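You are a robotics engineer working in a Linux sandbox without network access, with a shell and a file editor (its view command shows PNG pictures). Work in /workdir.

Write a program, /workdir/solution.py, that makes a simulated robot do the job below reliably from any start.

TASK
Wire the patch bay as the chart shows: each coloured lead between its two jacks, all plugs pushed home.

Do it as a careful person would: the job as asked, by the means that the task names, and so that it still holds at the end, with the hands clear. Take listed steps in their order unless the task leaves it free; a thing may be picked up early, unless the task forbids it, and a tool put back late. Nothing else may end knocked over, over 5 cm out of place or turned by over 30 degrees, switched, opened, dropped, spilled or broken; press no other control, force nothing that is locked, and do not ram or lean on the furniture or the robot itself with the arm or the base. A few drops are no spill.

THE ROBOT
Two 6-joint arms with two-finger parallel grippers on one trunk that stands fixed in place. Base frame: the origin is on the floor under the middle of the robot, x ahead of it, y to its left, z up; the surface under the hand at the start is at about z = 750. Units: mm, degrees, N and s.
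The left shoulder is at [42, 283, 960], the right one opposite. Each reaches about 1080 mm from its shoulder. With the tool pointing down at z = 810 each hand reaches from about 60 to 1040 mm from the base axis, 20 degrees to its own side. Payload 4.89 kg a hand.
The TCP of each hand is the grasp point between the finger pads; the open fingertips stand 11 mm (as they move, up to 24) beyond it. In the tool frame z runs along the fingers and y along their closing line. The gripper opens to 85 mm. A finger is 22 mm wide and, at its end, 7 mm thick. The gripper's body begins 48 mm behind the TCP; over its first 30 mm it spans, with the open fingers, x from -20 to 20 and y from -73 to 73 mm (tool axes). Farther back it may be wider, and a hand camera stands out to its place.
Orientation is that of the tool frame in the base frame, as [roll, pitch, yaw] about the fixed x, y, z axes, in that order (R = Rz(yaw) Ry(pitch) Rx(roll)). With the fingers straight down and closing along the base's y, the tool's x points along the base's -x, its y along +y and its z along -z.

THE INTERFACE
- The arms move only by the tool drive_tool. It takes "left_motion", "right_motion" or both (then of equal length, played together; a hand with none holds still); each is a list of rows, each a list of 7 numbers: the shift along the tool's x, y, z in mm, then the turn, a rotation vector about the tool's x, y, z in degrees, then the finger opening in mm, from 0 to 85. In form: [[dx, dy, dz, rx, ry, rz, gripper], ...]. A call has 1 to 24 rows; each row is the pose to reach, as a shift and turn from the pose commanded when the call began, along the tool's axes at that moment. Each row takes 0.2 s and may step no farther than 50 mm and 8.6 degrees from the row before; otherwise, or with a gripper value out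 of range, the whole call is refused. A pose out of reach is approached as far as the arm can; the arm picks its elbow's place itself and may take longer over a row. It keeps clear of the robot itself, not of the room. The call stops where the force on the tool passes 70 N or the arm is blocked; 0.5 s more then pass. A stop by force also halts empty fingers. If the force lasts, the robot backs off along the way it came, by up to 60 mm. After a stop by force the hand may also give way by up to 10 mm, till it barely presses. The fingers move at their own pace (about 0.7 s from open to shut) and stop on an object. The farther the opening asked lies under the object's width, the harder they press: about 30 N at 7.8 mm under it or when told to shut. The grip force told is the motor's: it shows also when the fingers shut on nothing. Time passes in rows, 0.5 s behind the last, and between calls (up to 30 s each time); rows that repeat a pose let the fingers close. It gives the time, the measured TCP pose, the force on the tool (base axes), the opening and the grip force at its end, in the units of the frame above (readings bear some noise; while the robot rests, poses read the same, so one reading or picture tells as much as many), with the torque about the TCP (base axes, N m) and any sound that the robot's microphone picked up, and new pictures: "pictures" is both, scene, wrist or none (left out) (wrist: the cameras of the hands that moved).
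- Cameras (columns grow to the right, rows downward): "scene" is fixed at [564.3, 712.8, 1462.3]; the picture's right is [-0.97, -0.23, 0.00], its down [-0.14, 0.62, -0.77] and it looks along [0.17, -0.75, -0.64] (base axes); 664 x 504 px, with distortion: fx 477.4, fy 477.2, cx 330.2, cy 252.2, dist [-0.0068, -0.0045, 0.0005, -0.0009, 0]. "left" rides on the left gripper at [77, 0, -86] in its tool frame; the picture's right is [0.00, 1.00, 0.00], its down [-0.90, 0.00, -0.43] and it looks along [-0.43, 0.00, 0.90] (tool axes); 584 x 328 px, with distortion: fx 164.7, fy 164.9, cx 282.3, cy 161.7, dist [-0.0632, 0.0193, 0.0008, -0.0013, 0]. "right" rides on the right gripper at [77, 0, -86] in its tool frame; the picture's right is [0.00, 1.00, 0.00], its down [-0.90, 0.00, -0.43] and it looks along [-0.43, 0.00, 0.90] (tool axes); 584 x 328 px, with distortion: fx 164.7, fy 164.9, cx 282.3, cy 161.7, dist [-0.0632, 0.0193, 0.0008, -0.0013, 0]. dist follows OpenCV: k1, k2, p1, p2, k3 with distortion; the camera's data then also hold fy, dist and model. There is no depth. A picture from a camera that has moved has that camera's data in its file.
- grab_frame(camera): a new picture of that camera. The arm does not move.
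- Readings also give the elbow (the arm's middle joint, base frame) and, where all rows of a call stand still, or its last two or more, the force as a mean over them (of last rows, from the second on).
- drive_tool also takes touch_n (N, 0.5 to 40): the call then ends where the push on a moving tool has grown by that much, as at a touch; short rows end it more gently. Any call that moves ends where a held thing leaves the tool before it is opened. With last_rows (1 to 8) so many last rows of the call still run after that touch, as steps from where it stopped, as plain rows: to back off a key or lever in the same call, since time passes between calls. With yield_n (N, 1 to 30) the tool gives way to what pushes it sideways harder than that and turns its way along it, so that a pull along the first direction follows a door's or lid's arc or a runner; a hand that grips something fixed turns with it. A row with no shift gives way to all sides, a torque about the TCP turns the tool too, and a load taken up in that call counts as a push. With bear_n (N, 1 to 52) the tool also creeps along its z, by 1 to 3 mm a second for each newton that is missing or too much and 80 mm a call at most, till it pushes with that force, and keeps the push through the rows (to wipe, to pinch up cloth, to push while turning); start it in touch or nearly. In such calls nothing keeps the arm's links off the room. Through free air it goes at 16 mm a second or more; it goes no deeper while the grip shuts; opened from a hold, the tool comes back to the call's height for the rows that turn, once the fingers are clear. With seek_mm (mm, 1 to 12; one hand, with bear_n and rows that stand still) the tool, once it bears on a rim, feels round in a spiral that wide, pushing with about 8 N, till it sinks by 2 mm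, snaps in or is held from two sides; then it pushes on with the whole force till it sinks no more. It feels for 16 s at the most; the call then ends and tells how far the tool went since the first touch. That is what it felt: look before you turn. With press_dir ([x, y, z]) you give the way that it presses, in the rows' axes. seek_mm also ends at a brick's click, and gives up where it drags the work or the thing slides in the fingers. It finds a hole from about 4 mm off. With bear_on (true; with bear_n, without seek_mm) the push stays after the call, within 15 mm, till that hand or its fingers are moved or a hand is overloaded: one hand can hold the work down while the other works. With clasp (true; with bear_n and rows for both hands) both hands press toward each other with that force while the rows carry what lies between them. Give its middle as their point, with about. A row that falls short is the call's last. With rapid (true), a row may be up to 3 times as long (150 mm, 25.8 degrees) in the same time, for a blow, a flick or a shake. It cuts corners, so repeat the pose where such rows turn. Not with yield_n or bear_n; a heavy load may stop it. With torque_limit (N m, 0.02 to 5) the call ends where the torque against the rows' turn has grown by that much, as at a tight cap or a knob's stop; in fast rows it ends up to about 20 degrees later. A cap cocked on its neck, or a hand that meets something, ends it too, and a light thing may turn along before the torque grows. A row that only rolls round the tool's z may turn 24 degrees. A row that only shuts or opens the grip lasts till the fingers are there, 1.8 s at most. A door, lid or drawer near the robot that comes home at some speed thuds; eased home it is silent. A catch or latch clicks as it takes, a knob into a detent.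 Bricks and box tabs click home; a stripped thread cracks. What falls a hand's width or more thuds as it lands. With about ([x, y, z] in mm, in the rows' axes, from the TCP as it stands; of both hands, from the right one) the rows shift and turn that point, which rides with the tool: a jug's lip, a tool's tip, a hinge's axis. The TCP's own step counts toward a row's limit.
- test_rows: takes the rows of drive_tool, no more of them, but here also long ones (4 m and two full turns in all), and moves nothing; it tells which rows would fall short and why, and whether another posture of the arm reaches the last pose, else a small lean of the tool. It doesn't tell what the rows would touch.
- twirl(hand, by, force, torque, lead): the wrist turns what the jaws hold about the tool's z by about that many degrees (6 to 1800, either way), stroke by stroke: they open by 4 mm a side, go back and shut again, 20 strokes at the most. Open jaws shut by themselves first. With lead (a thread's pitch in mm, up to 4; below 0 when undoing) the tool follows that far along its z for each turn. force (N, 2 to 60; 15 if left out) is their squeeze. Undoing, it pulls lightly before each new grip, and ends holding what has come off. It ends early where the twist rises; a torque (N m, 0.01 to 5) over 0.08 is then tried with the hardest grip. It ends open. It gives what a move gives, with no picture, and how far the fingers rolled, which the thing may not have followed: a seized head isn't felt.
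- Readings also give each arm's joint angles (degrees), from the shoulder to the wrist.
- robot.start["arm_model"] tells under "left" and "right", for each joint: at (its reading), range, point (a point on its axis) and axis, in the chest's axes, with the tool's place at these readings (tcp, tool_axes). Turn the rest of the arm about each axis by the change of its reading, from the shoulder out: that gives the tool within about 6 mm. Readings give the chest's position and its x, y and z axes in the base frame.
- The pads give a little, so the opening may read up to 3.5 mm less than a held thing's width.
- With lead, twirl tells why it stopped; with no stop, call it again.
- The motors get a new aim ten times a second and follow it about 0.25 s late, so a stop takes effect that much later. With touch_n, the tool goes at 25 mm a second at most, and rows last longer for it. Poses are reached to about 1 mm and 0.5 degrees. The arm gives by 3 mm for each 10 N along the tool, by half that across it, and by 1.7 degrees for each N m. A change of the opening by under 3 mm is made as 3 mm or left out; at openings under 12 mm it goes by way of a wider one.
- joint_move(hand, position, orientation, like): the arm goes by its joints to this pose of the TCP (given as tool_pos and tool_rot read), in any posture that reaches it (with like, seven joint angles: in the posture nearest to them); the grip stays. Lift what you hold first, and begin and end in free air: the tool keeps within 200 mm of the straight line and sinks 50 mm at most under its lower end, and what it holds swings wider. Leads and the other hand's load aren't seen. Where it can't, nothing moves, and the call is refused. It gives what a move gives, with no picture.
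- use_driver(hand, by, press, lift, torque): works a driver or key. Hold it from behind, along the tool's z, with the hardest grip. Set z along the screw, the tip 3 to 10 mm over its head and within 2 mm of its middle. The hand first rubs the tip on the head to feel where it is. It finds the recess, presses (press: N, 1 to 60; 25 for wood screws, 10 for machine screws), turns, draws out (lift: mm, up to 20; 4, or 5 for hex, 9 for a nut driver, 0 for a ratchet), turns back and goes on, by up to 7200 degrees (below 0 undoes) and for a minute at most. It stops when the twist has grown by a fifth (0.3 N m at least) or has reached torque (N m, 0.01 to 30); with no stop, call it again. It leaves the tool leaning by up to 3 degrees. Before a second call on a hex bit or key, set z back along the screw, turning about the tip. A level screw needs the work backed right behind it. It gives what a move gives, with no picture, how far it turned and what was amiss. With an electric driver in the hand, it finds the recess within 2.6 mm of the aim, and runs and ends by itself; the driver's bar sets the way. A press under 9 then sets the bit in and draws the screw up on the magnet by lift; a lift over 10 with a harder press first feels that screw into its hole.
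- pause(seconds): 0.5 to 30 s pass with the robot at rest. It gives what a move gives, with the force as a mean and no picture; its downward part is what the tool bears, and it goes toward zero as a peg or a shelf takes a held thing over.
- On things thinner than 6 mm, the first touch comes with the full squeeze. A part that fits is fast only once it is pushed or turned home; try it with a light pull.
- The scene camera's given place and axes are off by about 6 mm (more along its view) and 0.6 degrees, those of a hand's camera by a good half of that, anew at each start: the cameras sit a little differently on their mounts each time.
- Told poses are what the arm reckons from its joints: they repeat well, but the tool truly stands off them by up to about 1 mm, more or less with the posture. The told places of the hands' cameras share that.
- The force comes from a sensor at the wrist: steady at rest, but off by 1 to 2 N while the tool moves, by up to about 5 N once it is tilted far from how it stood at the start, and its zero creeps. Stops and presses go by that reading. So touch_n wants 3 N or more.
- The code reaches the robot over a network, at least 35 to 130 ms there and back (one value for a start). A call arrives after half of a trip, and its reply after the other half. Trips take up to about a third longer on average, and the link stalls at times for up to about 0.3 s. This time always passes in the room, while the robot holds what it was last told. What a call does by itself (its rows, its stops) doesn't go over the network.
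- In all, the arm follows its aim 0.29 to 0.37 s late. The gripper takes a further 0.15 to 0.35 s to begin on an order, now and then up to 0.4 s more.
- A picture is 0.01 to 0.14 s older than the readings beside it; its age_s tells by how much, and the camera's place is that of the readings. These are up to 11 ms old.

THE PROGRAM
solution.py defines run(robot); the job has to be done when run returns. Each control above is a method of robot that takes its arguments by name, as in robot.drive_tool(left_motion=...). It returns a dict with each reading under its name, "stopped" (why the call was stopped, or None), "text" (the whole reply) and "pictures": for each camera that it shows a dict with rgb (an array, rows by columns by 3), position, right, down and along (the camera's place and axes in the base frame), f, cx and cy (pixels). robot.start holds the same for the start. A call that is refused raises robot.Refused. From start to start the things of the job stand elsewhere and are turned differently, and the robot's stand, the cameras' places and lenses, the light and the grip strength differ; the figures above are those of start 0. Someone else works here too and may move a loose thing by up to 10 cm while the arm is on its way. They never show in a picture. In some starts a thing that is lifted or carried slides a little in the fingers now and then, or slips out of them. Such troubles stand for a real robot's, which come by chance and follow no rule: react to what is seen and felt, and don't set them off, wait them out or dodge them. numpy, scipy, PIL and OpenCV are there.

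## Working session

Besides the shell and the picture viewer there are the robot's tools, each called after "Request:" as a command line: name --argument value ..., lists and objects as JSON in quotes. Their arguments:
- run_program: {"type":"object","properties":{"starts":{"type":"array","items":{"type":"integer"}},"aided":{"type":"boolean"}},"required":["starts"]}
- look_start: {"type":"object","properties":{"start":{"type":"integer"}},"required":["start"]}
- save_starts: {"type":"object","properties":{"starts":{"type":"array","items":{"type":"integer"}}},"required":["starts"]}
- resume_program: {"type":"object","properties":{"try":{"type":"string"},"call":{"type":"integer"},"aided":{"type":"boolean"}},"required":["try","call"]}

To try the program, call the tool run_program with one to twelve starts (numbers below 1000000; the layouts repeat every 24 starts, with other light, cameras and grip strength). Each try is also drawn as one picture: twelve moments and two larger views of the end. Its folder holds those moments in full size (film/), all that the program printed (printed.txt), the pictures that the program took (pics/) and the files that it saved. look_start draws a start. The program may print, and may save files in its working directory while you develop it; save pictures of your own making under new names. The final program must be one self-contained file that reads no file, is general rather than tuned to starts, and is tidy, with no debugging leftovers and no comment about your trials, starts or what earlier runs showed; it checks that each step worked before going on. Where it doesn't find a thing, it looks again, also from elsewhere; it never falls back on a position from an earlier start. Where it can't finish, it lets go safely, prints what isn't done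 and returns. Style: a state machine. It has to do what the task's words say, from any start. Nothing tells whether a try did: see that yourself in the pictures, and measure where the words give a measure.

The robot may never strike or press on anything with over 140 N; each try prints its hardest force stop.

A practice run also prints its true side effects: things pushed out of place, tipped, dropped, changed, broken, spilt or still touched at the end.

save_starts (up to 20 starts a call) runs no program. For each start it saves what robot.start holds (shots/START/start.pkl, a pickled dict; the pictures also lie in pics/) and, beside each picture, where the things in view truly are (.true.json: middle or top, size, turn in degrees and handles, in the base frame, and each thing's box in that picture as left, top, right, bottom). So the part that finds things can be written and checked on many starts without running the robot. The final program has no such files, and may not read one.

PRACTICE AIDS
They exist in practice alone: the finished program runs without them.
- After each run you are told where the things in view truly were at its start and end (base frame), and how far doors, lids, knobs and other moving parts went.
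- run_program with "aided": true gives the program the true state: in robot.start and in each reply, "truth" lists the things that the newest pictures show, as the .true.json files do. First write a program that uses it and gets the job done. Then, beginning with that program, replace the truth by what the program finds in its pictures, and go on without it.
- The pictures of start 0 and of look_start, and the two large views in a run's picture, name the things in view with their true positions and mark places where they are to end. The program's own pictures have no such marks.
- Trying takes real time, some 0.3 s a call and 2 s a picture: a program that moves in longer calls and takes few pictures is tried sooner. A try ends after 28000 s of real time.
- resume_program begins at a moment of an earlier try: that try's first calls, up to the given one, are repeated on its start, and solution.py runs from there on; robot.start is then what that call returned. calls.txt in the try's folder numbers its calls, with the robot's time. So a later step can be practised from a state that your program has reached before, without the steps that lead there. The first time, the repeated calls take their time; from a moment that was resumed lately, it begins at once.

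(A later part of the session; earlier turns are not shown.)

Request:
run_program --starts '[14,19,2,22]' --aided true

```text
start 14: the program ran to its end; ended at 298 s after 246 calls; force stops 0; side effects: red patch a is still touched; picture: runs/008_start14/film.png
truly, at the start (base frame, mm): red lead middle [644.0, 108.0, 762.0]; red plug middle [643.0, 201.0, 757.0], turned 169.0 degrees; red plug middle [682.0, 194.0, 757.0], turned 169.0 degrees; blue lead middle [875.0, -563.0, 762.0]; blue plug middle [967.0, -580.0, 757.0], turned 67.0 degrees; blue plug middle [952.0, -617.0, 757.0], turned 68.0 degrees; yellow lead middle [700.0, -507.0, 762.0]; yellow plug middle [791.0, -490.0, 757.0], turned 89.0 degrees; yellow plug middle [792.0, -530.0, 757.0], turned 89.0 degrees; green lead middle [882.0, 253.0, 762.0]; green plug middle [790.0, 235.0, 757.0], turned -91.0 degrees; green plug middle [790.0, 275.0, 757.0], turned -91.0 degrees; white lead middle [872.0, 140.0, 762.0]; white plug middle [779.0, 131.0, 757.0], turned -95.0 degrees; white plug middle [782.0, 170.0, 757.0], turned -95.0 degrees; purple lead middle [628.0, -338.0, 762.0]
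truly, at the end (base frame, mm): red lead middle [785.0, -228.0, 938.0]; red plug middle [817.0, -220.0, 859.0], turned 86.0 degrees; red plug middle [778.0, -229.0, 838.0], turned 85.0 degrees; blue lead middle [875.0, -563.0, 762.0]; blue plug middle [967.0, -580.0, 757.0], turned 67.0 degrees; blue plug middle [952.0, -617.0, 757.0], turned 68.0 degrees; yellow lead middle [700.0, -507.0, 762.0]; yellow plug middle [791.0, -490.0, 757.0], turned 89.0 degrees; yellow plug middle [792.0, -530.0, 757.0], turned 89.0 degrees; green lead middle [882.0, 253.0, 762.0]; green plug middle [790.0, 235.0, 757.0], turned -91.0 degrees; green plug middle [790.0, 275.0, 757.0], turned -91.0 degrees; white lead middle [872.0, 140.0, 762.0]; white plug middle [779.0, 131.0, 757.0], turned -95.0 degrees; white plug middle [782.0, 170.0, 757.0], turned -95.0 degrees; purple lead middle [628.0, -338.0, 762.0]
11 [ 843.4 -118.2  797. ] -85.7 [-0.    0.19 -0.58 -0.06  0.04  0.01]
14 [ 843.8 -118.3  800.5] -85.81 [ 0.27  1.28 -3.89 -0.07 -0.01  0.09]
12 [ 842.9 -118.4  800.6] -85.84 [ 0.22  0.95 -4.47  0.03 -0.01  0.09]
14 [ 842.8 -118.6  801.3] -85.74 [-0.15  1.33 -5.27  0.02  0.02  0.02]
11 [ 843.  -118.5  801.6] -85.75 [-0.14  1.46 -5.42 -0.03 -0.01  0.02]
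236.52086758613586

start 19: the program ran to its end; ended at 184 s after 108 calls; force stops 0; side effects: red patch a is still touched; picture: runs/008_start19/film.png
truly, at the start (base frame, mm): red lead middle [654.0, 38.0, 762.0]; red plug middle [641.0, 130.0, 757.0], turned 176.0 degrees; red plug middle [681.0, 128.0, 757.0], turned 176.0 degrees; blue lead middle [882.0, -628.0, 762.0]; blue plug middle [960.0, -577.0, 757.0], turned 111.0 degrees; blue plug middle [975.0, -614.0, 757.0], turned 111.0 degrees; yellow lead middle [850.0, -519.0, 762.0]; yellow plug middle [937.0, -485.0, 757.0], turned 100.0 degrees; yellow plug middle [945.0, -524.0, 757.0], turned 100.0 degrees; green lead middle [882.0, 252.0, 762.0]; green plug middle [790.0, 235.0, 757.0], turned -91.0 degrees; green plug middle [790.0, 275.0, 757.0], turned -91.0 degrees; white lead middle [943.0, 215.0, 762.0]; white plug middle [875.0, 151.0, 757.0], turned -58.0 degrees; white plug middle [853.0, 184.0, 757.0], turned -58.0 degrees; purple lead middle [613.0, -395.0, 762.0]
truly, at the end (base frame, mm): red lead middle [788.0, -217.0, 939.0]; red plug middle [820.0, -199.0, 864.0], turned 95.0 degrees; red plug middle [787.0, -210.0, 838.0], turned 99.0 degrees; blue lead middle [882.0, -628.0, 762.0]; blue plug middle [960.0, -577.0, 757.0], turned 111.0 degrees; blue plug middle [975.0, -614.0, 757.0], turned 111.0 degrees; yellow lead middle [850.0, -519.0, 762.0]; yellow plug middle [937.0, -485.0, 757.0], turned 100.0 degrees; yellow plug middle [945.0, -524.0, 757.0], turned 100.0 degrees; green lead middle [882.0, 252.0, 762.0]; green plug middle [790.0, 235.0, 757.0], turned -91.0 degrees; green plug middle [790.0, 275.0, 757.0], turned -91.0 degrees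; white lead middle [943.0, 215.0, 762.0]; white plug middle [875.0, 151.0, 757.0], turned -58.0 degrees; white plug middle [853.0, 184.0, 757.0], turned -58.0 degrees; purple lead middle [613.0, -395.0, 762.0]
12 [834.4 -97.7 803.2] -77.3 [-0.   -0.05  0.14 -0.07  0.14  0.04]
15 [832.2 -97.4 803.3] -77.34 [ 0.5  -1.73 -0.39 -0.    0.2   0.09]
11 [832.5 -94.9 803.3] -77.3 [ 2.7  -0.73 -0.17  0.03  0.25  0.03]
13 [832.4 -95.  803.2] -77.2 [ 2.59 -0.96 -0.17  0.01  0.27 -0.04]
12 [832.6 -94.9 803.4] -77.13 [ 2.2  -1.   -0.22 -0.04  0.31 -0.1 ]
163.44229578971863

start 2: the program ran to its end; ended at 246 s after 108 calls; force stops 0; side effects: red patch a is still touched; picture: runs/008_start2/film.png
truly, at the start (base frame, mm): red lead middle [660.0, 152.0, 762.0]; red plug middle [641.0, 243.0, 757.0], turned 180.0 degrees; red plug middle [681.0, 244.0, 757.0], turned 180.0 degrees; blue lead middle [836.0, -457.0, 762.0]; blue plug middle [928.0, -450.0, 757.0], turned 82.0 degrees; blue plug middle [923.0, -490.0, 757.0], turned 82.0 degrees; yellow lead middle [834.0, -360.0, 755.0]; yellow plug middle [928.0, -365.0, 757.0], turned 73.0 degrees; yellow plug middle [919.0, -405.0, 757.0], turned 74.0 degrees; green lead middle [805.0, 350.0, 760.0]; green plug middle [713.0, 370.0, 757.0], turned -114.0 degrees; green plug middle [731.0, 411.0, 759.0], turned -126.0 degrees; white lead middle [943.0, 185.0, 762.0]; white plug middle [851.0, 203.0, 757.0], turned -112.0 degrees; white plug middle [865.0, 240.0, 757.0], turned -112.0 degrees; purple lead middle [724.0, -364.0, 762.0]
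truly, at the end (base frame, mm): red lead middle [815.0, -183.0, 938.0]; red plug middle [846.0, -166.0, 861.0], turned 92.0 degrees; red plug middle [811.0, -178.0, 838.0], turned 94.0 degrees; blue lead middle [836.0, -457.0, 762.0]; blue plug middle [928.0, -450.0, 757.0], turned 82.0 degrees; blue plug middle [923.0, -490.0, 757.0], turned 82.0 degrees; yellow lead middle [834.0, -360.0, 755.0]; yellow plug middle [928.0, -365.0, 757.0], turned 73.0 degrees; yellow plug middle [919.0, -405.0, 757.0], turned 74.0 degrees; green lead middle [805.0, 350.0, 760.0]; green plug middle [713.0, 370.0, 757.0], turned -114.0 degrees; green plug middle [731.0, 411.0, 759.0], turned -126.0 degrees; white lead middle [943.0, 185.0, 762.0]; white plug middle [851.0, 203.0, 757.0], turned -112.0 degrees; white plug middle [865.0, 240.0, 757.0], turned -112.0 degrees; purple lead middle [724.0, -364.0, 762.0]
NO IK [857. -90. 926.] [13. 71.  6. 70. 90.  3.] -4.861910163116136
9 [854.1 -62.3 809.5] -79.69 [ 0.11 -0.6   0.68 -0.03  0.24  0.22]
7 [860.5 -61.4 810.5] -79.65 [-0.24  4.64  4.09 -0.05  0.27  0.13]
NO IK [856.  -8. 899.] [ 22.  77.   0.  70. 101. -61.] -30.729755647034835
10 [860.4 -61.8 807.1] -79.33 [-0.34  2.31  6.23 -0.03  0.38 -0.01]
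223.16850423812866

start 22: the program ran to its end; ended at 223 s after 108 calls; force stops 0; side effects: red patch a is still touched; picture: runs/008_start22/film.png
truly, at the start (base frame, mm): red lead middle [717.0, 201.0, 762.0]; red plug middle [671.0, 281.0, 757.0], turned -162.0 degrees; red plug middle [709.0, 295.0, 757.0], turned -162.0 degrees; blue lead middle [795.0, -517.0, 762.0]; blue plug middle [888.0, -519.0, 757.0], turned 78.0 degrees; blue plug middle [880.0, -559.0, 757.0], turned 78.0 degrees; yellow lead middle [768.0, -458.0, 762.0]; yellow plug middle [858.0, -436.0, 757.0], turned 93.0 degrees; yellow plug middle [861.0, -476.0, 757.0], turned 94.0 degrees; green lead middle [932.0, 302.0, 762.0]; green plug middle [840.0, 285.0, 757.0], turned -91.0 degrees; green plug middle [840.0, 325.0, 757.0], turned -91.0 degrees; white lead middle [1028.0, 183.0, 762.0]; white plug middle [943.0, 147.0, 757.0], turned -78.0 degrees; white plug middle [934.0, 186.0, 757.0], turned -78.0 degrees; purple lead middle [799.0, -294.0, 762.0]
truly, at the end (base frame, mm): red lead middle [795.0, -182.0, 944.0]; red plug middle [835.0, -188.0, 877.0], turned 82.0 degrees; red plug middle [800.0, -184.0, 838.0], turned 70.0 degrees; blue lead middle [795.0, -517.0, 762.0]; blue plug middle [888.0, -519.0, 757.0], turned 78.0 degrees; blue plug middle [880.0, -559.0, 757.0], turned 78.0 degrees; yellow lead middle [768.0, -458.0, 762.0]; yellow plug middle [858.0, -436.0, 757.0], turned 93.0 degrees; yellow plug middle [861.0, -476.0, 757.0], turned 94.0 degrees; green lead middle [932.0, 302.0, 762.0]; green plug middle [840.0, 285.0, 757.0], turned -91.0 degrees; green plug middle [840.0, 325.0, 757.0], turned -91.0 degrees; white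 lead middle [1028.0, 183.0, 762.0]; white plug middle [943.0, 147.0, 757.0], turned -78.0 degrees; white plug middle [934.0, 186.0, 757.0], turned -78.0 degrees; purple lead middle [798.0, -294.0, 762.0]
10 [864.6 -86.6 806.2] -87.85 [ 0.   -0.15  0.49 -0.07  0.02  0.01]
13 [864.  -86.9 803.2] -87.74 [-0.28 -1.08  3.26  0.01  0.03 -0.09]
10 [865.2 -87.  803. ] -87.74 [-0.53 -0.03  3.95  0.    0.06 -0.11]
NO IK [868. -33. 892.] [ 20.  78.   0.  70. 101. -55.] -33.638175255308056
9 [865.3 -87.1 803.3] -87.63 [-0.91 -0.01  3.73 -0.03  0.11 -0.2 ]
225.798898935318
```

```bash
cd /workdir; for s in 14 19 2 22; do grep -v "^    [sb] \|touch" runs/008_start$s/log.txt | paste -sd' ' | sed 's/TEST/\nTEST/g' | tr -s ' '; done; head -40 runs/008_start14/log.txt | tr -s ' '
```

```text
null 13.7 28.0 
TEST (0, 0, 0, 0) [21.3 0. 58.9] 35.2 => False plug [ 0.5 0.4 26. ] 0 t 25.8 
TEST (1.5, 0, 0, 0) [20.9 0. 58.9] 35.4 => False plug [ 0.4 0.3 27. ] 1 t 24.9 
TEST (0, 1.5, 0, 0) [20.8 0. 59. ] 35.4 => False plug [ 0.4 0.3 26. ] 1 t 24.5 
TEST (-1.5, 0, 0, 0) [21. 0. 59.2] 35.4 => False plug [-0.6 0.4 26. ] 1 t 25.7 
TEST (0, 0, 4, 0) [21.2 0. 58.5] 35.6 => False plug [ 0.4 0.3 26. ] 1 t 25.4 
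TEST (0, 0, -4, 0) [21.4 0. 58.2] 35.7 => False plug [-2.7 -0.1 37. ] 5 t 25.2 
TEST (0, 0, 8, 0) [21.4 0. 59.1] 35.5 => False plug [ 4.3 -1.1 37.9] 8 t 25.4 
TEST (0, 0, 0, 3) [21.3 0. 59.1] 35.0 => False plug [ 0.3 -0.9 29. ] 2 t 25.4
yield 13.4 40.7 
TEST (0, 0, 0, 0) [21.3 0. 59.6] 35.0 => False plug [-0.7 -0.7 28. ] 1 t 12.1 
TEST (1.5, 0, 0, 0) [20.6 0. 59.9] 35.2 => False plug [ 1.2 -1.6 36. ] 4 t 11.0 
TEST (0, 1.5, 0, 0) [21.4 0. 60.4] 35.9 => False plug [ 1.4 -0.6 35. ] 4 t 11.1 
TEST (-1.5, 0, 0, 0) [21. 0. 60.3] 35.1 => False plug [-0.7 -0.7 28. ] 1 t 11.2 
TEST (0, 0, 4, 0) [21.7 0. 59.7] 35.3 => False plug [ 2.4 -1.2 37. ] 6 t 11.8 
TEST (0, 0, -4, 0) [21.2 0. 60.3] 35.0 => False plug [-1.6 -0.3 26. ] 0 t 12.0 
TEST (0, 0, 8, 0) [21.6 0. 60. ] 35.2 => False plug [ 6.1 -3.1 38.8] 13 t 11.4 
TEST (0, 0, 0, 3) [21.1 0. 60.2] 35.2 => False plug [ 0. -2.2 32. ] 3 t 11.4
wiggle 13.6 31.8 
TEST (0, 0, 0, 0) [20.9 0. 60. ] 35.2 => False plug [-1.1 -0.4 27. ] 1 t 19.6 
TEST (1.5, 0, 0, 0) [20.2 0. 59.9] 35.2 => False plug [ 0.8 -1.2 35. ] 4 t 18.5 
TEST (0, 1.5, 0, 0) [19.3 0. 59.5] 35.8 => False plug [ 0. 0.1 35. ] 3 t 18.5 
TEST (-1.5, 0, 0, 0) [19.6 0. 60.2] 35.2 => False plug [-1.1 -0.4 27. ] 1 t 19.4 
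TEST (0, 0, 4, 0) [20.1 0. 59.5] 35.6 => False plug [ 1.9 -0.9 36.9] 7 t 18.9 
TEST (0, 0, -4, 0) [19.9 0. 59.4] 35.5 => False plug [-2.1 -0.2 27. ] 1 t 19.4 
TEST (0, 0, 8, 0) [19.9 0. 58.9] 34.9 => False plug [-5.8 1.6 44.9] 7 t 17.9 
TEST (0, 0, 0, 3) [19.8 0. 59.1] 35.5 => False plug [-1.3 -1.5 29. ] 2 t 18.6
twist 13.7 43.6 
TEST (0, 0, 0, 0) [23. 0. 59.9] 35.0 => True plug [-0.4 0.5 16. ] 0 t 8.5 
TEST (1.5, 0, 0, 0) [22.1 0. 60.2] 35.0 => False plug [-0.5 -0.8 27. ] 2 t 18.2 
TEST (0, 1.5, 0, 0) [21.7 0. 59.4] 35.4 => True plug [-0.4 0.4 16. ] 1 t 18.4 
TEST (-1.5, 0, 0, 0) [21.8 0. 59.9] 35.2 => True plug [-1.4 -0.4 16. ] 0 t 8.5 
TEST (0, 0, 4, 0) [21.8 0. 60.3] 35.0 => False plug [ 1.5 -1.2 35. ] 4 t 18.4 
TEST (0, 0, -4, 0) [22. 0. 58.6] 35.3 => False plug [-1.4 -0.6 20. ] 1 t 19.1 
TEST (0, 0, 8, 0) [22.2 0. 59.7] 35.2 => False plug [ 4.2 -3.4 37.8] 11 t 18.8 
TEST (0, 0, 0, 3) [22.6 0. 57.9] 35.8 => False plug [-0.5 -1.9 46. ] 3 t 18.1
null 13.7 28.0
TEST (0, 0, 0, 0) [21.3 0. 58.9] 35.2
 touch [ 0.2 0.7 -13.9] rot [-0. 0. 0.1] F [-0.3 0.9 -3.1] T [-0.03 -0.07 0.04] [] nd): the force on the tool change
 s [ 0.3 0.8 -13.2] rot [-0.1 0.2 0.2] F [ 0.2 -0.4 2.8] T [-0.07 0.02 0.03] [] 
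 s [ 0.7 0.9 -16.2] rot [-0.1 0.3 0.2] F [-0.2 -0.6 3. ] T [-0.09 0.01 0.06] [] 
 s [ 0.5 0.9 -17.7] rot [-0.1 0.4 0.2] F [-0.2 -1.5 5.3] T [-0.08 0.08 0.04] [] 
 s [ 0.6 0.7 -18.8] rot [-0. 0.3 0.2] F [-0.7 -2.2 7.9] T [-0.1 0.16 0.04] [] 
 s [ 0.6 0.5 -19.3] rot [0.2 0.3 0.2] F [-0.2 -1. 10.4] T [-0.03 0.19 0.02] [] 
 s [ 0.6 0.5 -19.3] rot [0.2 0.4 0.2] F [-0.3 -0.5 11.2] T [-0.04 0.19 0.03] [] 
 s [ 0.7 0.5 -19.7] rot [0.3 0.4 0.1] F [-0.6 -0.9 12.7] T [-0.02 0.21 0.02] [] 
 s [ 0.7 0.5 -19.7] rot [0.3 0.4 0.1] F [-0.5 -0.7 12.6] T [-0.03 0.22 0.02] [] 
 s [ 0.5 0.5 -19.8] rot [0.2 0.3 0.2] F [ 1.1 -1.2 13.2] T [-0.07 0.15 0.04] [] 
 s [ 0.5 0.5 -19.8] rot [0.2 0.3 0.2] F [ 1.1 -1.2 13.2] T [-0.06 0.14 0.04] [] 
 s [ 0.5 0.1 -19.9] rot [0.6 0.4 0.1] F [-0.4 1.5 13. ] T [ 0.07 0.19 -0.01] [] 
 s [ 0.6 0.3 -19.9] rot [0.4 0.5 0.2] F [-0.6 -0.2 13.5] T [0.01 0.22 0.01] [] 
 s [ 0.6 0.3 -19.9] rot [0.4 0.5 0.2] F [-0.6 -0.3 13.5] T [0.02 0.22 0. ] [] 
 s [ 0.6 0.3 -19.9] rot [0.4 0.5 0.2] F [-0.8 -0.4 13.5] T [ 0.01 0.2 -0.01] [] 
 s [ 0.4 0.4 -20.2] rot [0.3 0.4 0.1] F [ 1. -1.3 15.1] T [-0.06 0.15 0.03] [] 
 s [ 0.5 0.1 -20.2] rot [0.6 0.4 0.1] F [-0.4 1.2 13.3] T [ 0.13 0.19 -0.04] [] 
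 s [ 0.4 0.3 -20.2] rot [0.3 0.3 0.1] F [ 0.9 -1. 13.2] T [-0.01 0.12 0. ] [] 
 s [ 0.3 0.3 -20.2] rot [0.3 0.3 0.1] F [ 0.8 -0.8 13.6] T [-0.03 0.08 0.02] [] 
 s [ 0.5 0.1 -20.3] rot [0.6 0.4 0.1] F [-0.3 1.4 13.1] T [ 0.14 0.21 -0.05] [] 
 s [ 0.6 0.3 -20.4] rot [0.4 0.5 0.2] F [-0.9 -0.9 15.4] T [ 0.01 0.25 -0.01] [] 
 => False plug [ 0.5 0.4 26. ] 0 t 25.8
TEST (1.5, 0, 0, 0) [20.9 0. 58.9] 35.4
 touch [-0.7 0.1 -1.8] rot [ 0. 0.1 -0.1] F [ 0. 0.2 -0. ] T [-0.03 0. 0. ] [] d): the force on the tool changed
 s [-0.7 0.2 -4.8] rot [-0.1 -0.2 0. ] F [-1.6 -0.2 0.3] T [ 0.05 0.02 -0.03] [] 
 s [-0.8 0.4 -7.7] rot [-0.1 -0.3 -0.1] F [-0.6 -0.3 0.3] T [ 0.05 -0.02 -0.03] [] 
 s [ -0.9 0.4 -10. ] rot [-0.1 -0.2 0. ] F [-0.9 -0.3 2.9] T [ 0.05 -0.05 -0.02] [] 
 s [ -0.7 0.4 -11.3] rot [-0.1 -0.1 0. ] F [-0.6 -0.6 5.6] T [-0.04 0.04 0.02] [] 
 s [ -0.5 0.3 -14.6] rot [-0.1 -0.2 0. ] F [-0.1 -0.6 3.1] T [ 0.02 0.12 -0.02] [] 
 s [ -0.6 0.3 -17. ] rot [-0.1 -0.2 0. ] F [-0. -1. 4.6] T [ 0.04 0.1 -0.03] [] 
 s [ -0.6 0.1 -17.2] rot [ 0.1 -0.1 -0.1] F [-0.4 1. 7.2] T [ 0.08 0.06 -0.05] [] 
 s [ -0.8 0.4 -18.2] rot [-0. -0. -0.1] F [-0.8 -2.3 11. ] T [ 0.02 0.05 -0.04] [] 
 s [ -0.7 0.2 -18.3] rot [ 0.2 -0. -0.1] F [-0.9 -0.1 12.2] T [ 0.08 0.06 -0.07] [] 
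 s [ -0.7 0.2 -18.3] rot [ 0.2 -0. -0.1] F [-1. -0.2 12.1] T [ 0.08 0.05 -0.07] [] 
 s [ -0.7 0.2 -18.5] rot [ 0.2 0.1 -0.1] F [-1. -0.2 14.2] T [ 0.07 0.07 -0.06] [] 
 s [ -0.7 0.2 -18.6] rot [ 0.2 0.1 -0.1] F [-0.9 -0.2 14.1] T [ 0.1 0.1 -0.08] [] 
 s [ -0.9 0.3 -18.7] rot [ 0.2 -0.1 -0.1] F [ 1.2 -0.5 12.2] T [ 0.12 0.01 -0.08] [] 
 s [ -0.7 0.1 -18.8] rot [ 0.2 -0. -0.1] F [-0.8 -0.1 14.3] T [ 0.08 0.07 -0.08] [] 
```

```bash
cd /workdir && ls -la . parts tmp runs | head -120 && wc -l parts/* *.py
```

```text
.:
total 64
drwxr-xr-x  9 agent agent 4096 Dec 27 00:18 .
drwxr-xr-x 22 root  root  4096 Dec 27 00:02 ..
drwxr-xr-x  2 agent agent 4096 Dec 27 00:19 __pycache__
-rw-r--r--  1 agent agent  580 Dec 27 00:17 dev.py
-rw-r--r--  1 agent agent 2143 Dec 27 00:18 exp.py
-rw-r--r--  1 agent agent 1616 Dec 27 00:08 kin.py
-rw-r--r--  1 agent agent 4734 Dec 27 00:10 lib0.py
drwxr-xr-x  2 agent agent 4096 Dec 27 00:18 parts
drwxr-xr-x  2 agent agent 4096 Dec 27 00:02 pics
drwxr-xr-x 14 agent agent 4096 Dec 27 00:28 runs
drwxr-xr-x 26 agent agent 4096 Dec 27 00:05 shots
-rw-r--r--  1 agent agent 3175 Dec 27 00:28 solution.py
drwxr-xr-x  3 agent agent 4096 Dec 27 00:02 start0
drwxr-xr-x  3 agent agent 4096 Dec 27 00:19 tmp

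parts:
total 40
drwxr-xr-x 2 agent agent 4096 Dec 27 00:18 .
drwxr-xr-x 9 agent agent 4096 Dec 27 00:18 ..
-rw-r--r-- 1 agent agent 6748 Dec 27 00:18 a_base.py
-rw-r--r-- 1 agent agent 2219 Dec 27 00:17 b_hand.py
-rw-r--r-- 1 agent agent 6173 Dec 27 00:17 c_view.py
-rw-r--r-- 1 agent agent 6577 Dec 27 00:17 d_room.py
-rw-r--r-- 1 agent agent 3224 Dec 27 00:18 f_arm.py

runs:
total 56
drwxr-xr-x 14 agent agent 4096 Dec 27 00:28 .
drwxr-xr-x  9 agent agent 4096 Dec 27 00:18 ..
drwxr-xr-x  4 agent agent 4096 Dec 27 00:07 003_start1
drwxr-xr-x  4 agent agent 4096 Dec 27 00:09 004_start14
drwxr-xr-x  4 agent agent 4096 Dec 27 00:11 005_start14
drwxr-xr-x  4 agent agent 4096 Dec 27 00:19 006_start10
drwxr-xr-x  4 agent agent 4096 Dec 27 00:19 006_start23
drwxr-xr-x  4 agent agent 4096 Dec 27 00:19 006_start9
drwxr-xr-x  4 agent agent 4096 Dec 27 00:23 007_start14
drwxr-xr-x  4 agent agent 4096 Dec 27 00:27 007_start19
drwxr-xr-x  4 agent agent 4096 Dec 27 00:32 008_start14
drwxr-xr-x  4 agent agent 4096 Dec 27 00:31 008_start19
drwxr-xr-x  4 agent agent 4096 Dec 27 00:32 008_start2
drwxr-xr-x  4 agent agent 4096 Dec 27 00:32 008_start22

tmp:
total 13988
drwxr-xr-x 3 agent agent    4096 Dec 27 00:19 .
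drwxr-xr-x 9 agent agent    4096 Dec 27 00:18 ..
drwxr-xr-x 2 agent agent    4096 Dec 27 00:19 __pycache__
-rw-r--r-- 1 agent agent 3086127 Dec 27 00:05 m0.png
-rw-r--r-- 1 agent agent 3140469 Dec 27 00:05 m1.png
-rw-r--r-- 1 agent agent 3355836 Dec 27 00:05 m2.png
-rw-r--r-- 1 agent agent 3066011 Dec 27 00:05 m3.png
-rw-r--r-- 1 agent agent     298 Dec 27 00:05 mont.py
-rw-r--r-- 1 agent agent 1644142 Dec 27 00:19 v.png
-rw-r--r-- 1 agent agent     484 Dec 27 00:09 v.py
  163 parts/a_base.py
   46 parts/b_hand.py
  124 parts/c_view.py
  140 parts/d_room.py
   74 parts/f_arm.py
    9 dev.py
   37 exp.py
   31 kin.py
   83 lib0.py
   54 solution.py
  761 total
```

```bash
cd /workdir && cat parts/a_base.py parts/b_hand.py
```

```text
"""Wire the patch bay as its chart shows."""
import itertools

import cv2
import numpy as np
from scipy import ndimage, optimize
from scipy.spatial.transform import Rotation

# ---------------------------------------------------------------- parts (mm)

UP = np.array([0.0, 0.0, 1.0])
TABLE_Z = 750.0
BAY_HEIGHT, BAY_HALF = 50.0, np.array([178.0, 68.0])
COLUMNS, PITCH, ROW_GAP = 8, 40.0, 64.0
OUT, IN = 0, 1
JACKS = list(itertools.product((OUT, IN), range(COLUMNS)))
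BARREL_R, BARREL_HALF, SHAFT, CONE = 7.0, 16.0, 30.0, 12.0
TIP = BARREL_HALF + SHAFT
CAMERA_AT = np.array([77.0, 0.0, -86.0])
CAMERA_TILT = 25.4


class Setback(Exception):
    """A step did not work; the lead is looked at afresh."""


# ------------------------------------------------------------------ geometry

def unit(v):
    v = np.asarray(v, float)
    return v / np.maximum(np.linalg.norm(v, axis=-1, keepdims=True), 1e-12)


def dot(a, b):
    return np.sum(a * b, axis=-1)


def flat(v):
    return np.asarray(v, float) * [1.0, 1.0, 0.0]


def heading(degrees):
    a = np.radians(degrees)
    return np.stack([np.cos(a), np.sin(a), np.zeros_like(a)], -1)


def bearing(v):
    return np.degrees(np.arctan2(v[..., 1], v[..., 0]))


def wrap(degrees, low=-180.0):
    return (degrees - low) % 360.0 + low


def angle_between(a, b):
    return np.degrees(np.arccos(np.clip(dot(unit(a), unit(b)), -1.0, 1.0)))


def spin(vector_degrees):
    return Rotation.from_rotvec(vector_degrees, degrees=True).as_matrix()


def spin_of(matrix):
    return Rotation.from_matrix(matrix).as_rotvec(degrees=True)


def frame(z, x):
    """Axes (as columns) with the given z and an x as near as possible to the given one."""
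    z, x = np.broadcast_arrays(unit(z), np.asarray(x, float))
    x = unit(x - z * dot(x, z)[..., None])
    return np.stack([x, np.cross(z, x), z], -1)


def segment_distance(points, a, b):
    d = b - a
    t = np.clip(dot(points - a, d) / np.maximum(dot(d, d), 1e-9), 0.0, 1.0)
    return np.linalg.norm(points - a - t[..., None] * d, axis=-1)


def box_distance(points, centre, axes, half):
    q = np.abs((points - centre) @ axes) - half
    return np.linalg.norm(np.maximum(q, 0.0), axis=-1) + np.minimum(q.max(-1), 0.0)


# ---------------------------------------------------------------- kinematics

class Kinematics:
    """Closed-form kinematics of one arm with its elbow up, from the robot's own arm model."""

    def __init__(self, start, hand):
        model = start["arm_model"][hand]
        chest = np.array(start["chest axes"], float).T
        origin = np.array(start["chest position"], float)
        self.used = [i for i, axis in enumerate(model["axis"]) if np.linalg.norm(axis) > 0.5]
        self.at = np.array(model["at"], float)[self.used]
        self.limits = np.array(model["range"], float)[self.used]
        point = np.array(model["point"], float)[self.used] @ chest.T + origin
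        axis = unit(np.array(model["axis"], float)[self.used] @ chest.T)
        tcp = chest @ model["tcp"] + origin
        tool = chest @ np.array(model["tool_axes"], float).T
        self.base = point[0]
        pitch = unit(flat(axis[1]))
        ahead = np.cross(pitch, UP)
        self.upper = np.hypot((point[2] - point[1]) @ ahead, point[2][2] - point[1][2])
        self.fore = np.hypot((point[3] - point[2]) @ ahead, point[3][2] - point[2][2])
        self.hand_length = abs((tcp - point[4]) @ tool[:, 2])
        wrist = tcp - self.hand_length * tool[:, 2]
        self.offset = (wrist - self.base) @ pitch
        self.wrist_link = np.linalg.norm(wrist - point[4])
        self.link_sign = np.sign(np.cross(tool[:, 2], pitch) @ (wrist - point[4]))
        self.signs = np.sign([axis[0] @ UP, axis[1] @ pitch, axis[2] @ pitch, axis[3] @ pitch,
                              axis[4] @ np.cross(pitch, tool[:, 2]), axis[5] @ tool[:, 2]])
        self.zero = self._angles(tcp, tool)[0]

    def _angles(self, p, R):
        """Geometric joint angles, spare reach and the places of elbow, both wrist knuckles and wrist."""
        z = R[..., 2]
        wrist = p - self.hand_length * z
        w = wrist - self.base
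        span = np.maximum(np.hypot(w[..., 0], w[..., 1]), abs(self.offset) + 1.0)
        swing = bearing(w) - np.degrees(np.arcsin(self.offset / span))
        ahead = heading(swing)
        pitch = np.cross(UP, ahead)
        link = unit(np.cross(z, pitch)) * self.link_sign
        knuckle = wrist - self.wrist_link * link
        r, h = dot(knuckle - self.base, ahead), knuckle[..., 2] - self.base[2]
        d = np.hypot(r, h)
        bend = np.arccos(np.clip((d * d - self.upper ** 2 - self.fore ** 2)
                                 / (2 * self.upper * self.fore), -1.0, 1.0))
        lift = np.arctan2(r, h) - np.arctan2(self.fore * np.sin(bend), self.upper + self.fore * np.cos(bend))
        nod = np.arctan2(dot(link, ahead), link[..., 2]) - lift - bend
        roll = np.degrees(np.arctan2(dot(R[..., 0], np.cross(z, link)), dot(R[..., 0], link)))
        angles = np.stack([swing, np.degrees(lift), np.degrees(bend), np.degrees(nod),
                           angle_between(z, pitch), roll], -1)
        elbow = self.base + self.upper * (np.sin(lift)[..., None] * ahead + np.cos(lift)[..., None] * UP)
        joints = np.stack([elbow, knuckle - self.offset * pitch, knuckle, wrist], -2)
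        return angles, self.upper + self.fore - d, joints

    def solve(self, p, R):
        """Joint readings, the room left to the nearest limit (below 0: out of reach) and joint places."""
        angles, spare, joints = self._angles(np.asarray(p, float), R)
        q = wrap(self.at + self.signs * (angles - self.zero), self.limits.mean(1) - 180.0)
        room = np.minimum(q - self.limits[:, 0], self.limits[:, 1] - q).min(-1) - 2.0
        upright = np.minimum(angles[..., 4], 180.0 - angles[..., 4]) - 18.0
        return q, np.minimum(np.minimum(room, upright), spare - 6.0), joints

    def pose(self, q):
        """TCP and tool axes at the given joint readings."""
        swing, lift, bend, nod, side, roll = np.moveaxis(self.zero + self.signs * (q - self.at), -1, 0)
        ahead = heading(swing)
        pitch = np.cross(UP, ahead)

        def leaning(degrees):
            a = np.radians(degrees)[..., None]
            return np.sin(a) * ahead + np.cos(a) * UP

        s, r = np.radians(side)[..., None], np.radians(roll)[..., None]
        link = leaning(lift + bend + nod)
        z = np.cos(s) * pitch + np.sin(s) * np.cross(pitch, link) * self.link_sign
        p = (self.base + self.upper * leaning(lift) + self.fore * leaning(lift + bend) + self.offset * pitch
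             + self.wrist_link * link + self.hand_length * z)
        return p, frame(z, np.cos(r) * link + np.sin(r) * np.cross(z, link))


# ---------------------------------------------------------- shape of the hand

def fingertip_reach(opening):
    """How far the fingertips stand beyond the TCP."""
    return np.sqrt(57.5 ** 2 - (opening / 2 - 5.7) ** 2) - 33.2


def hand_parts(opening):
    """Convex parts of the hand in tool axes, each as eight corners."""
    h, tip = opening / 2, fingertip_reach(opening)
    crank = np.radians(-7.0 + 52.0 * (1 - opening / 85))
    knee = np.array([30.6 + 31.5 * np.cos(crank), -83.5 + 31.5 * np.sin(crank)])

    def slab(x_low, y_low, z_low, x_high, y_high, z_high):
        return np.array([[sx * x, y, z] for x, ys, z in ((x_low, y_low, z_low), (x_high, y_high, z_high))
                         for sx in (-1, 1) for y in ys])

    finger = [slab(11, (h, h + 8), tip, 11, (h, h + 11), tip - 32),
              slab(11, (h, h + 11), tip - 32, 13.5, (h, h + 31), tip - 47),
              slab(19.5, (h + 1, h + 15), tip - 38, 19.5, (6, 20), -80),
              slab(13.5, (h + 18, h + 32), tip - 47, 12, (knee[0] - 8, knee[0] + 7), knee[1]),
              slab(14, (20, knee[0] + 7), knee[1], 14, (20, 40), -92)]
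    palm = [slab(20, (-38, 38), -64, 34, (-38, 38), -82), slab(34, (-38, 38), -82, 38, (-38, 38), -142)]
    return finger + [part * [1, -1, 1] for part in finger] + palm


def camera_body():
    """The hand camera's housing and its stalk, in tool axes."""
    axes = spin([0.0, -CAMERA_TILT, 0.0])
    housing = [CAMERA_AT + axes @ [x, y, z] for z in (3, -28) for x in (-22, 22) for y in (-22, 22)]
    stalk = [[x + dx, y, z] for x, z in ((80, -112), (36, -135)) for dx in (-10, 10) for y in (-10, 10)]
    return [np.array(housing), np.array(stalk, float)]


def surface_points(parts, spacing=12.0):
    points = []
    for part in parts:
        c = part.reshape(2, 2, 2, 3)
        sizes = [np.linalg.norm(np.diff(c, axis=k), axis=-1).max() for k in range(3)]
        steps = [np.linspace(0, 1, int(np.ceil(s / spacing)) + 1) for s in sizes]
        t = np.array([v for v in itertools.product(*steps) if min(v) == 0 or max(v) == 1])
        w = np.stack([1 - t, t], -1)
        points.append(np.einsum("ni,nj,nk,ijkd->nd", w[:, 0], w[:, 1], w[:, 2], c))
    return np.concatenate(points)
```

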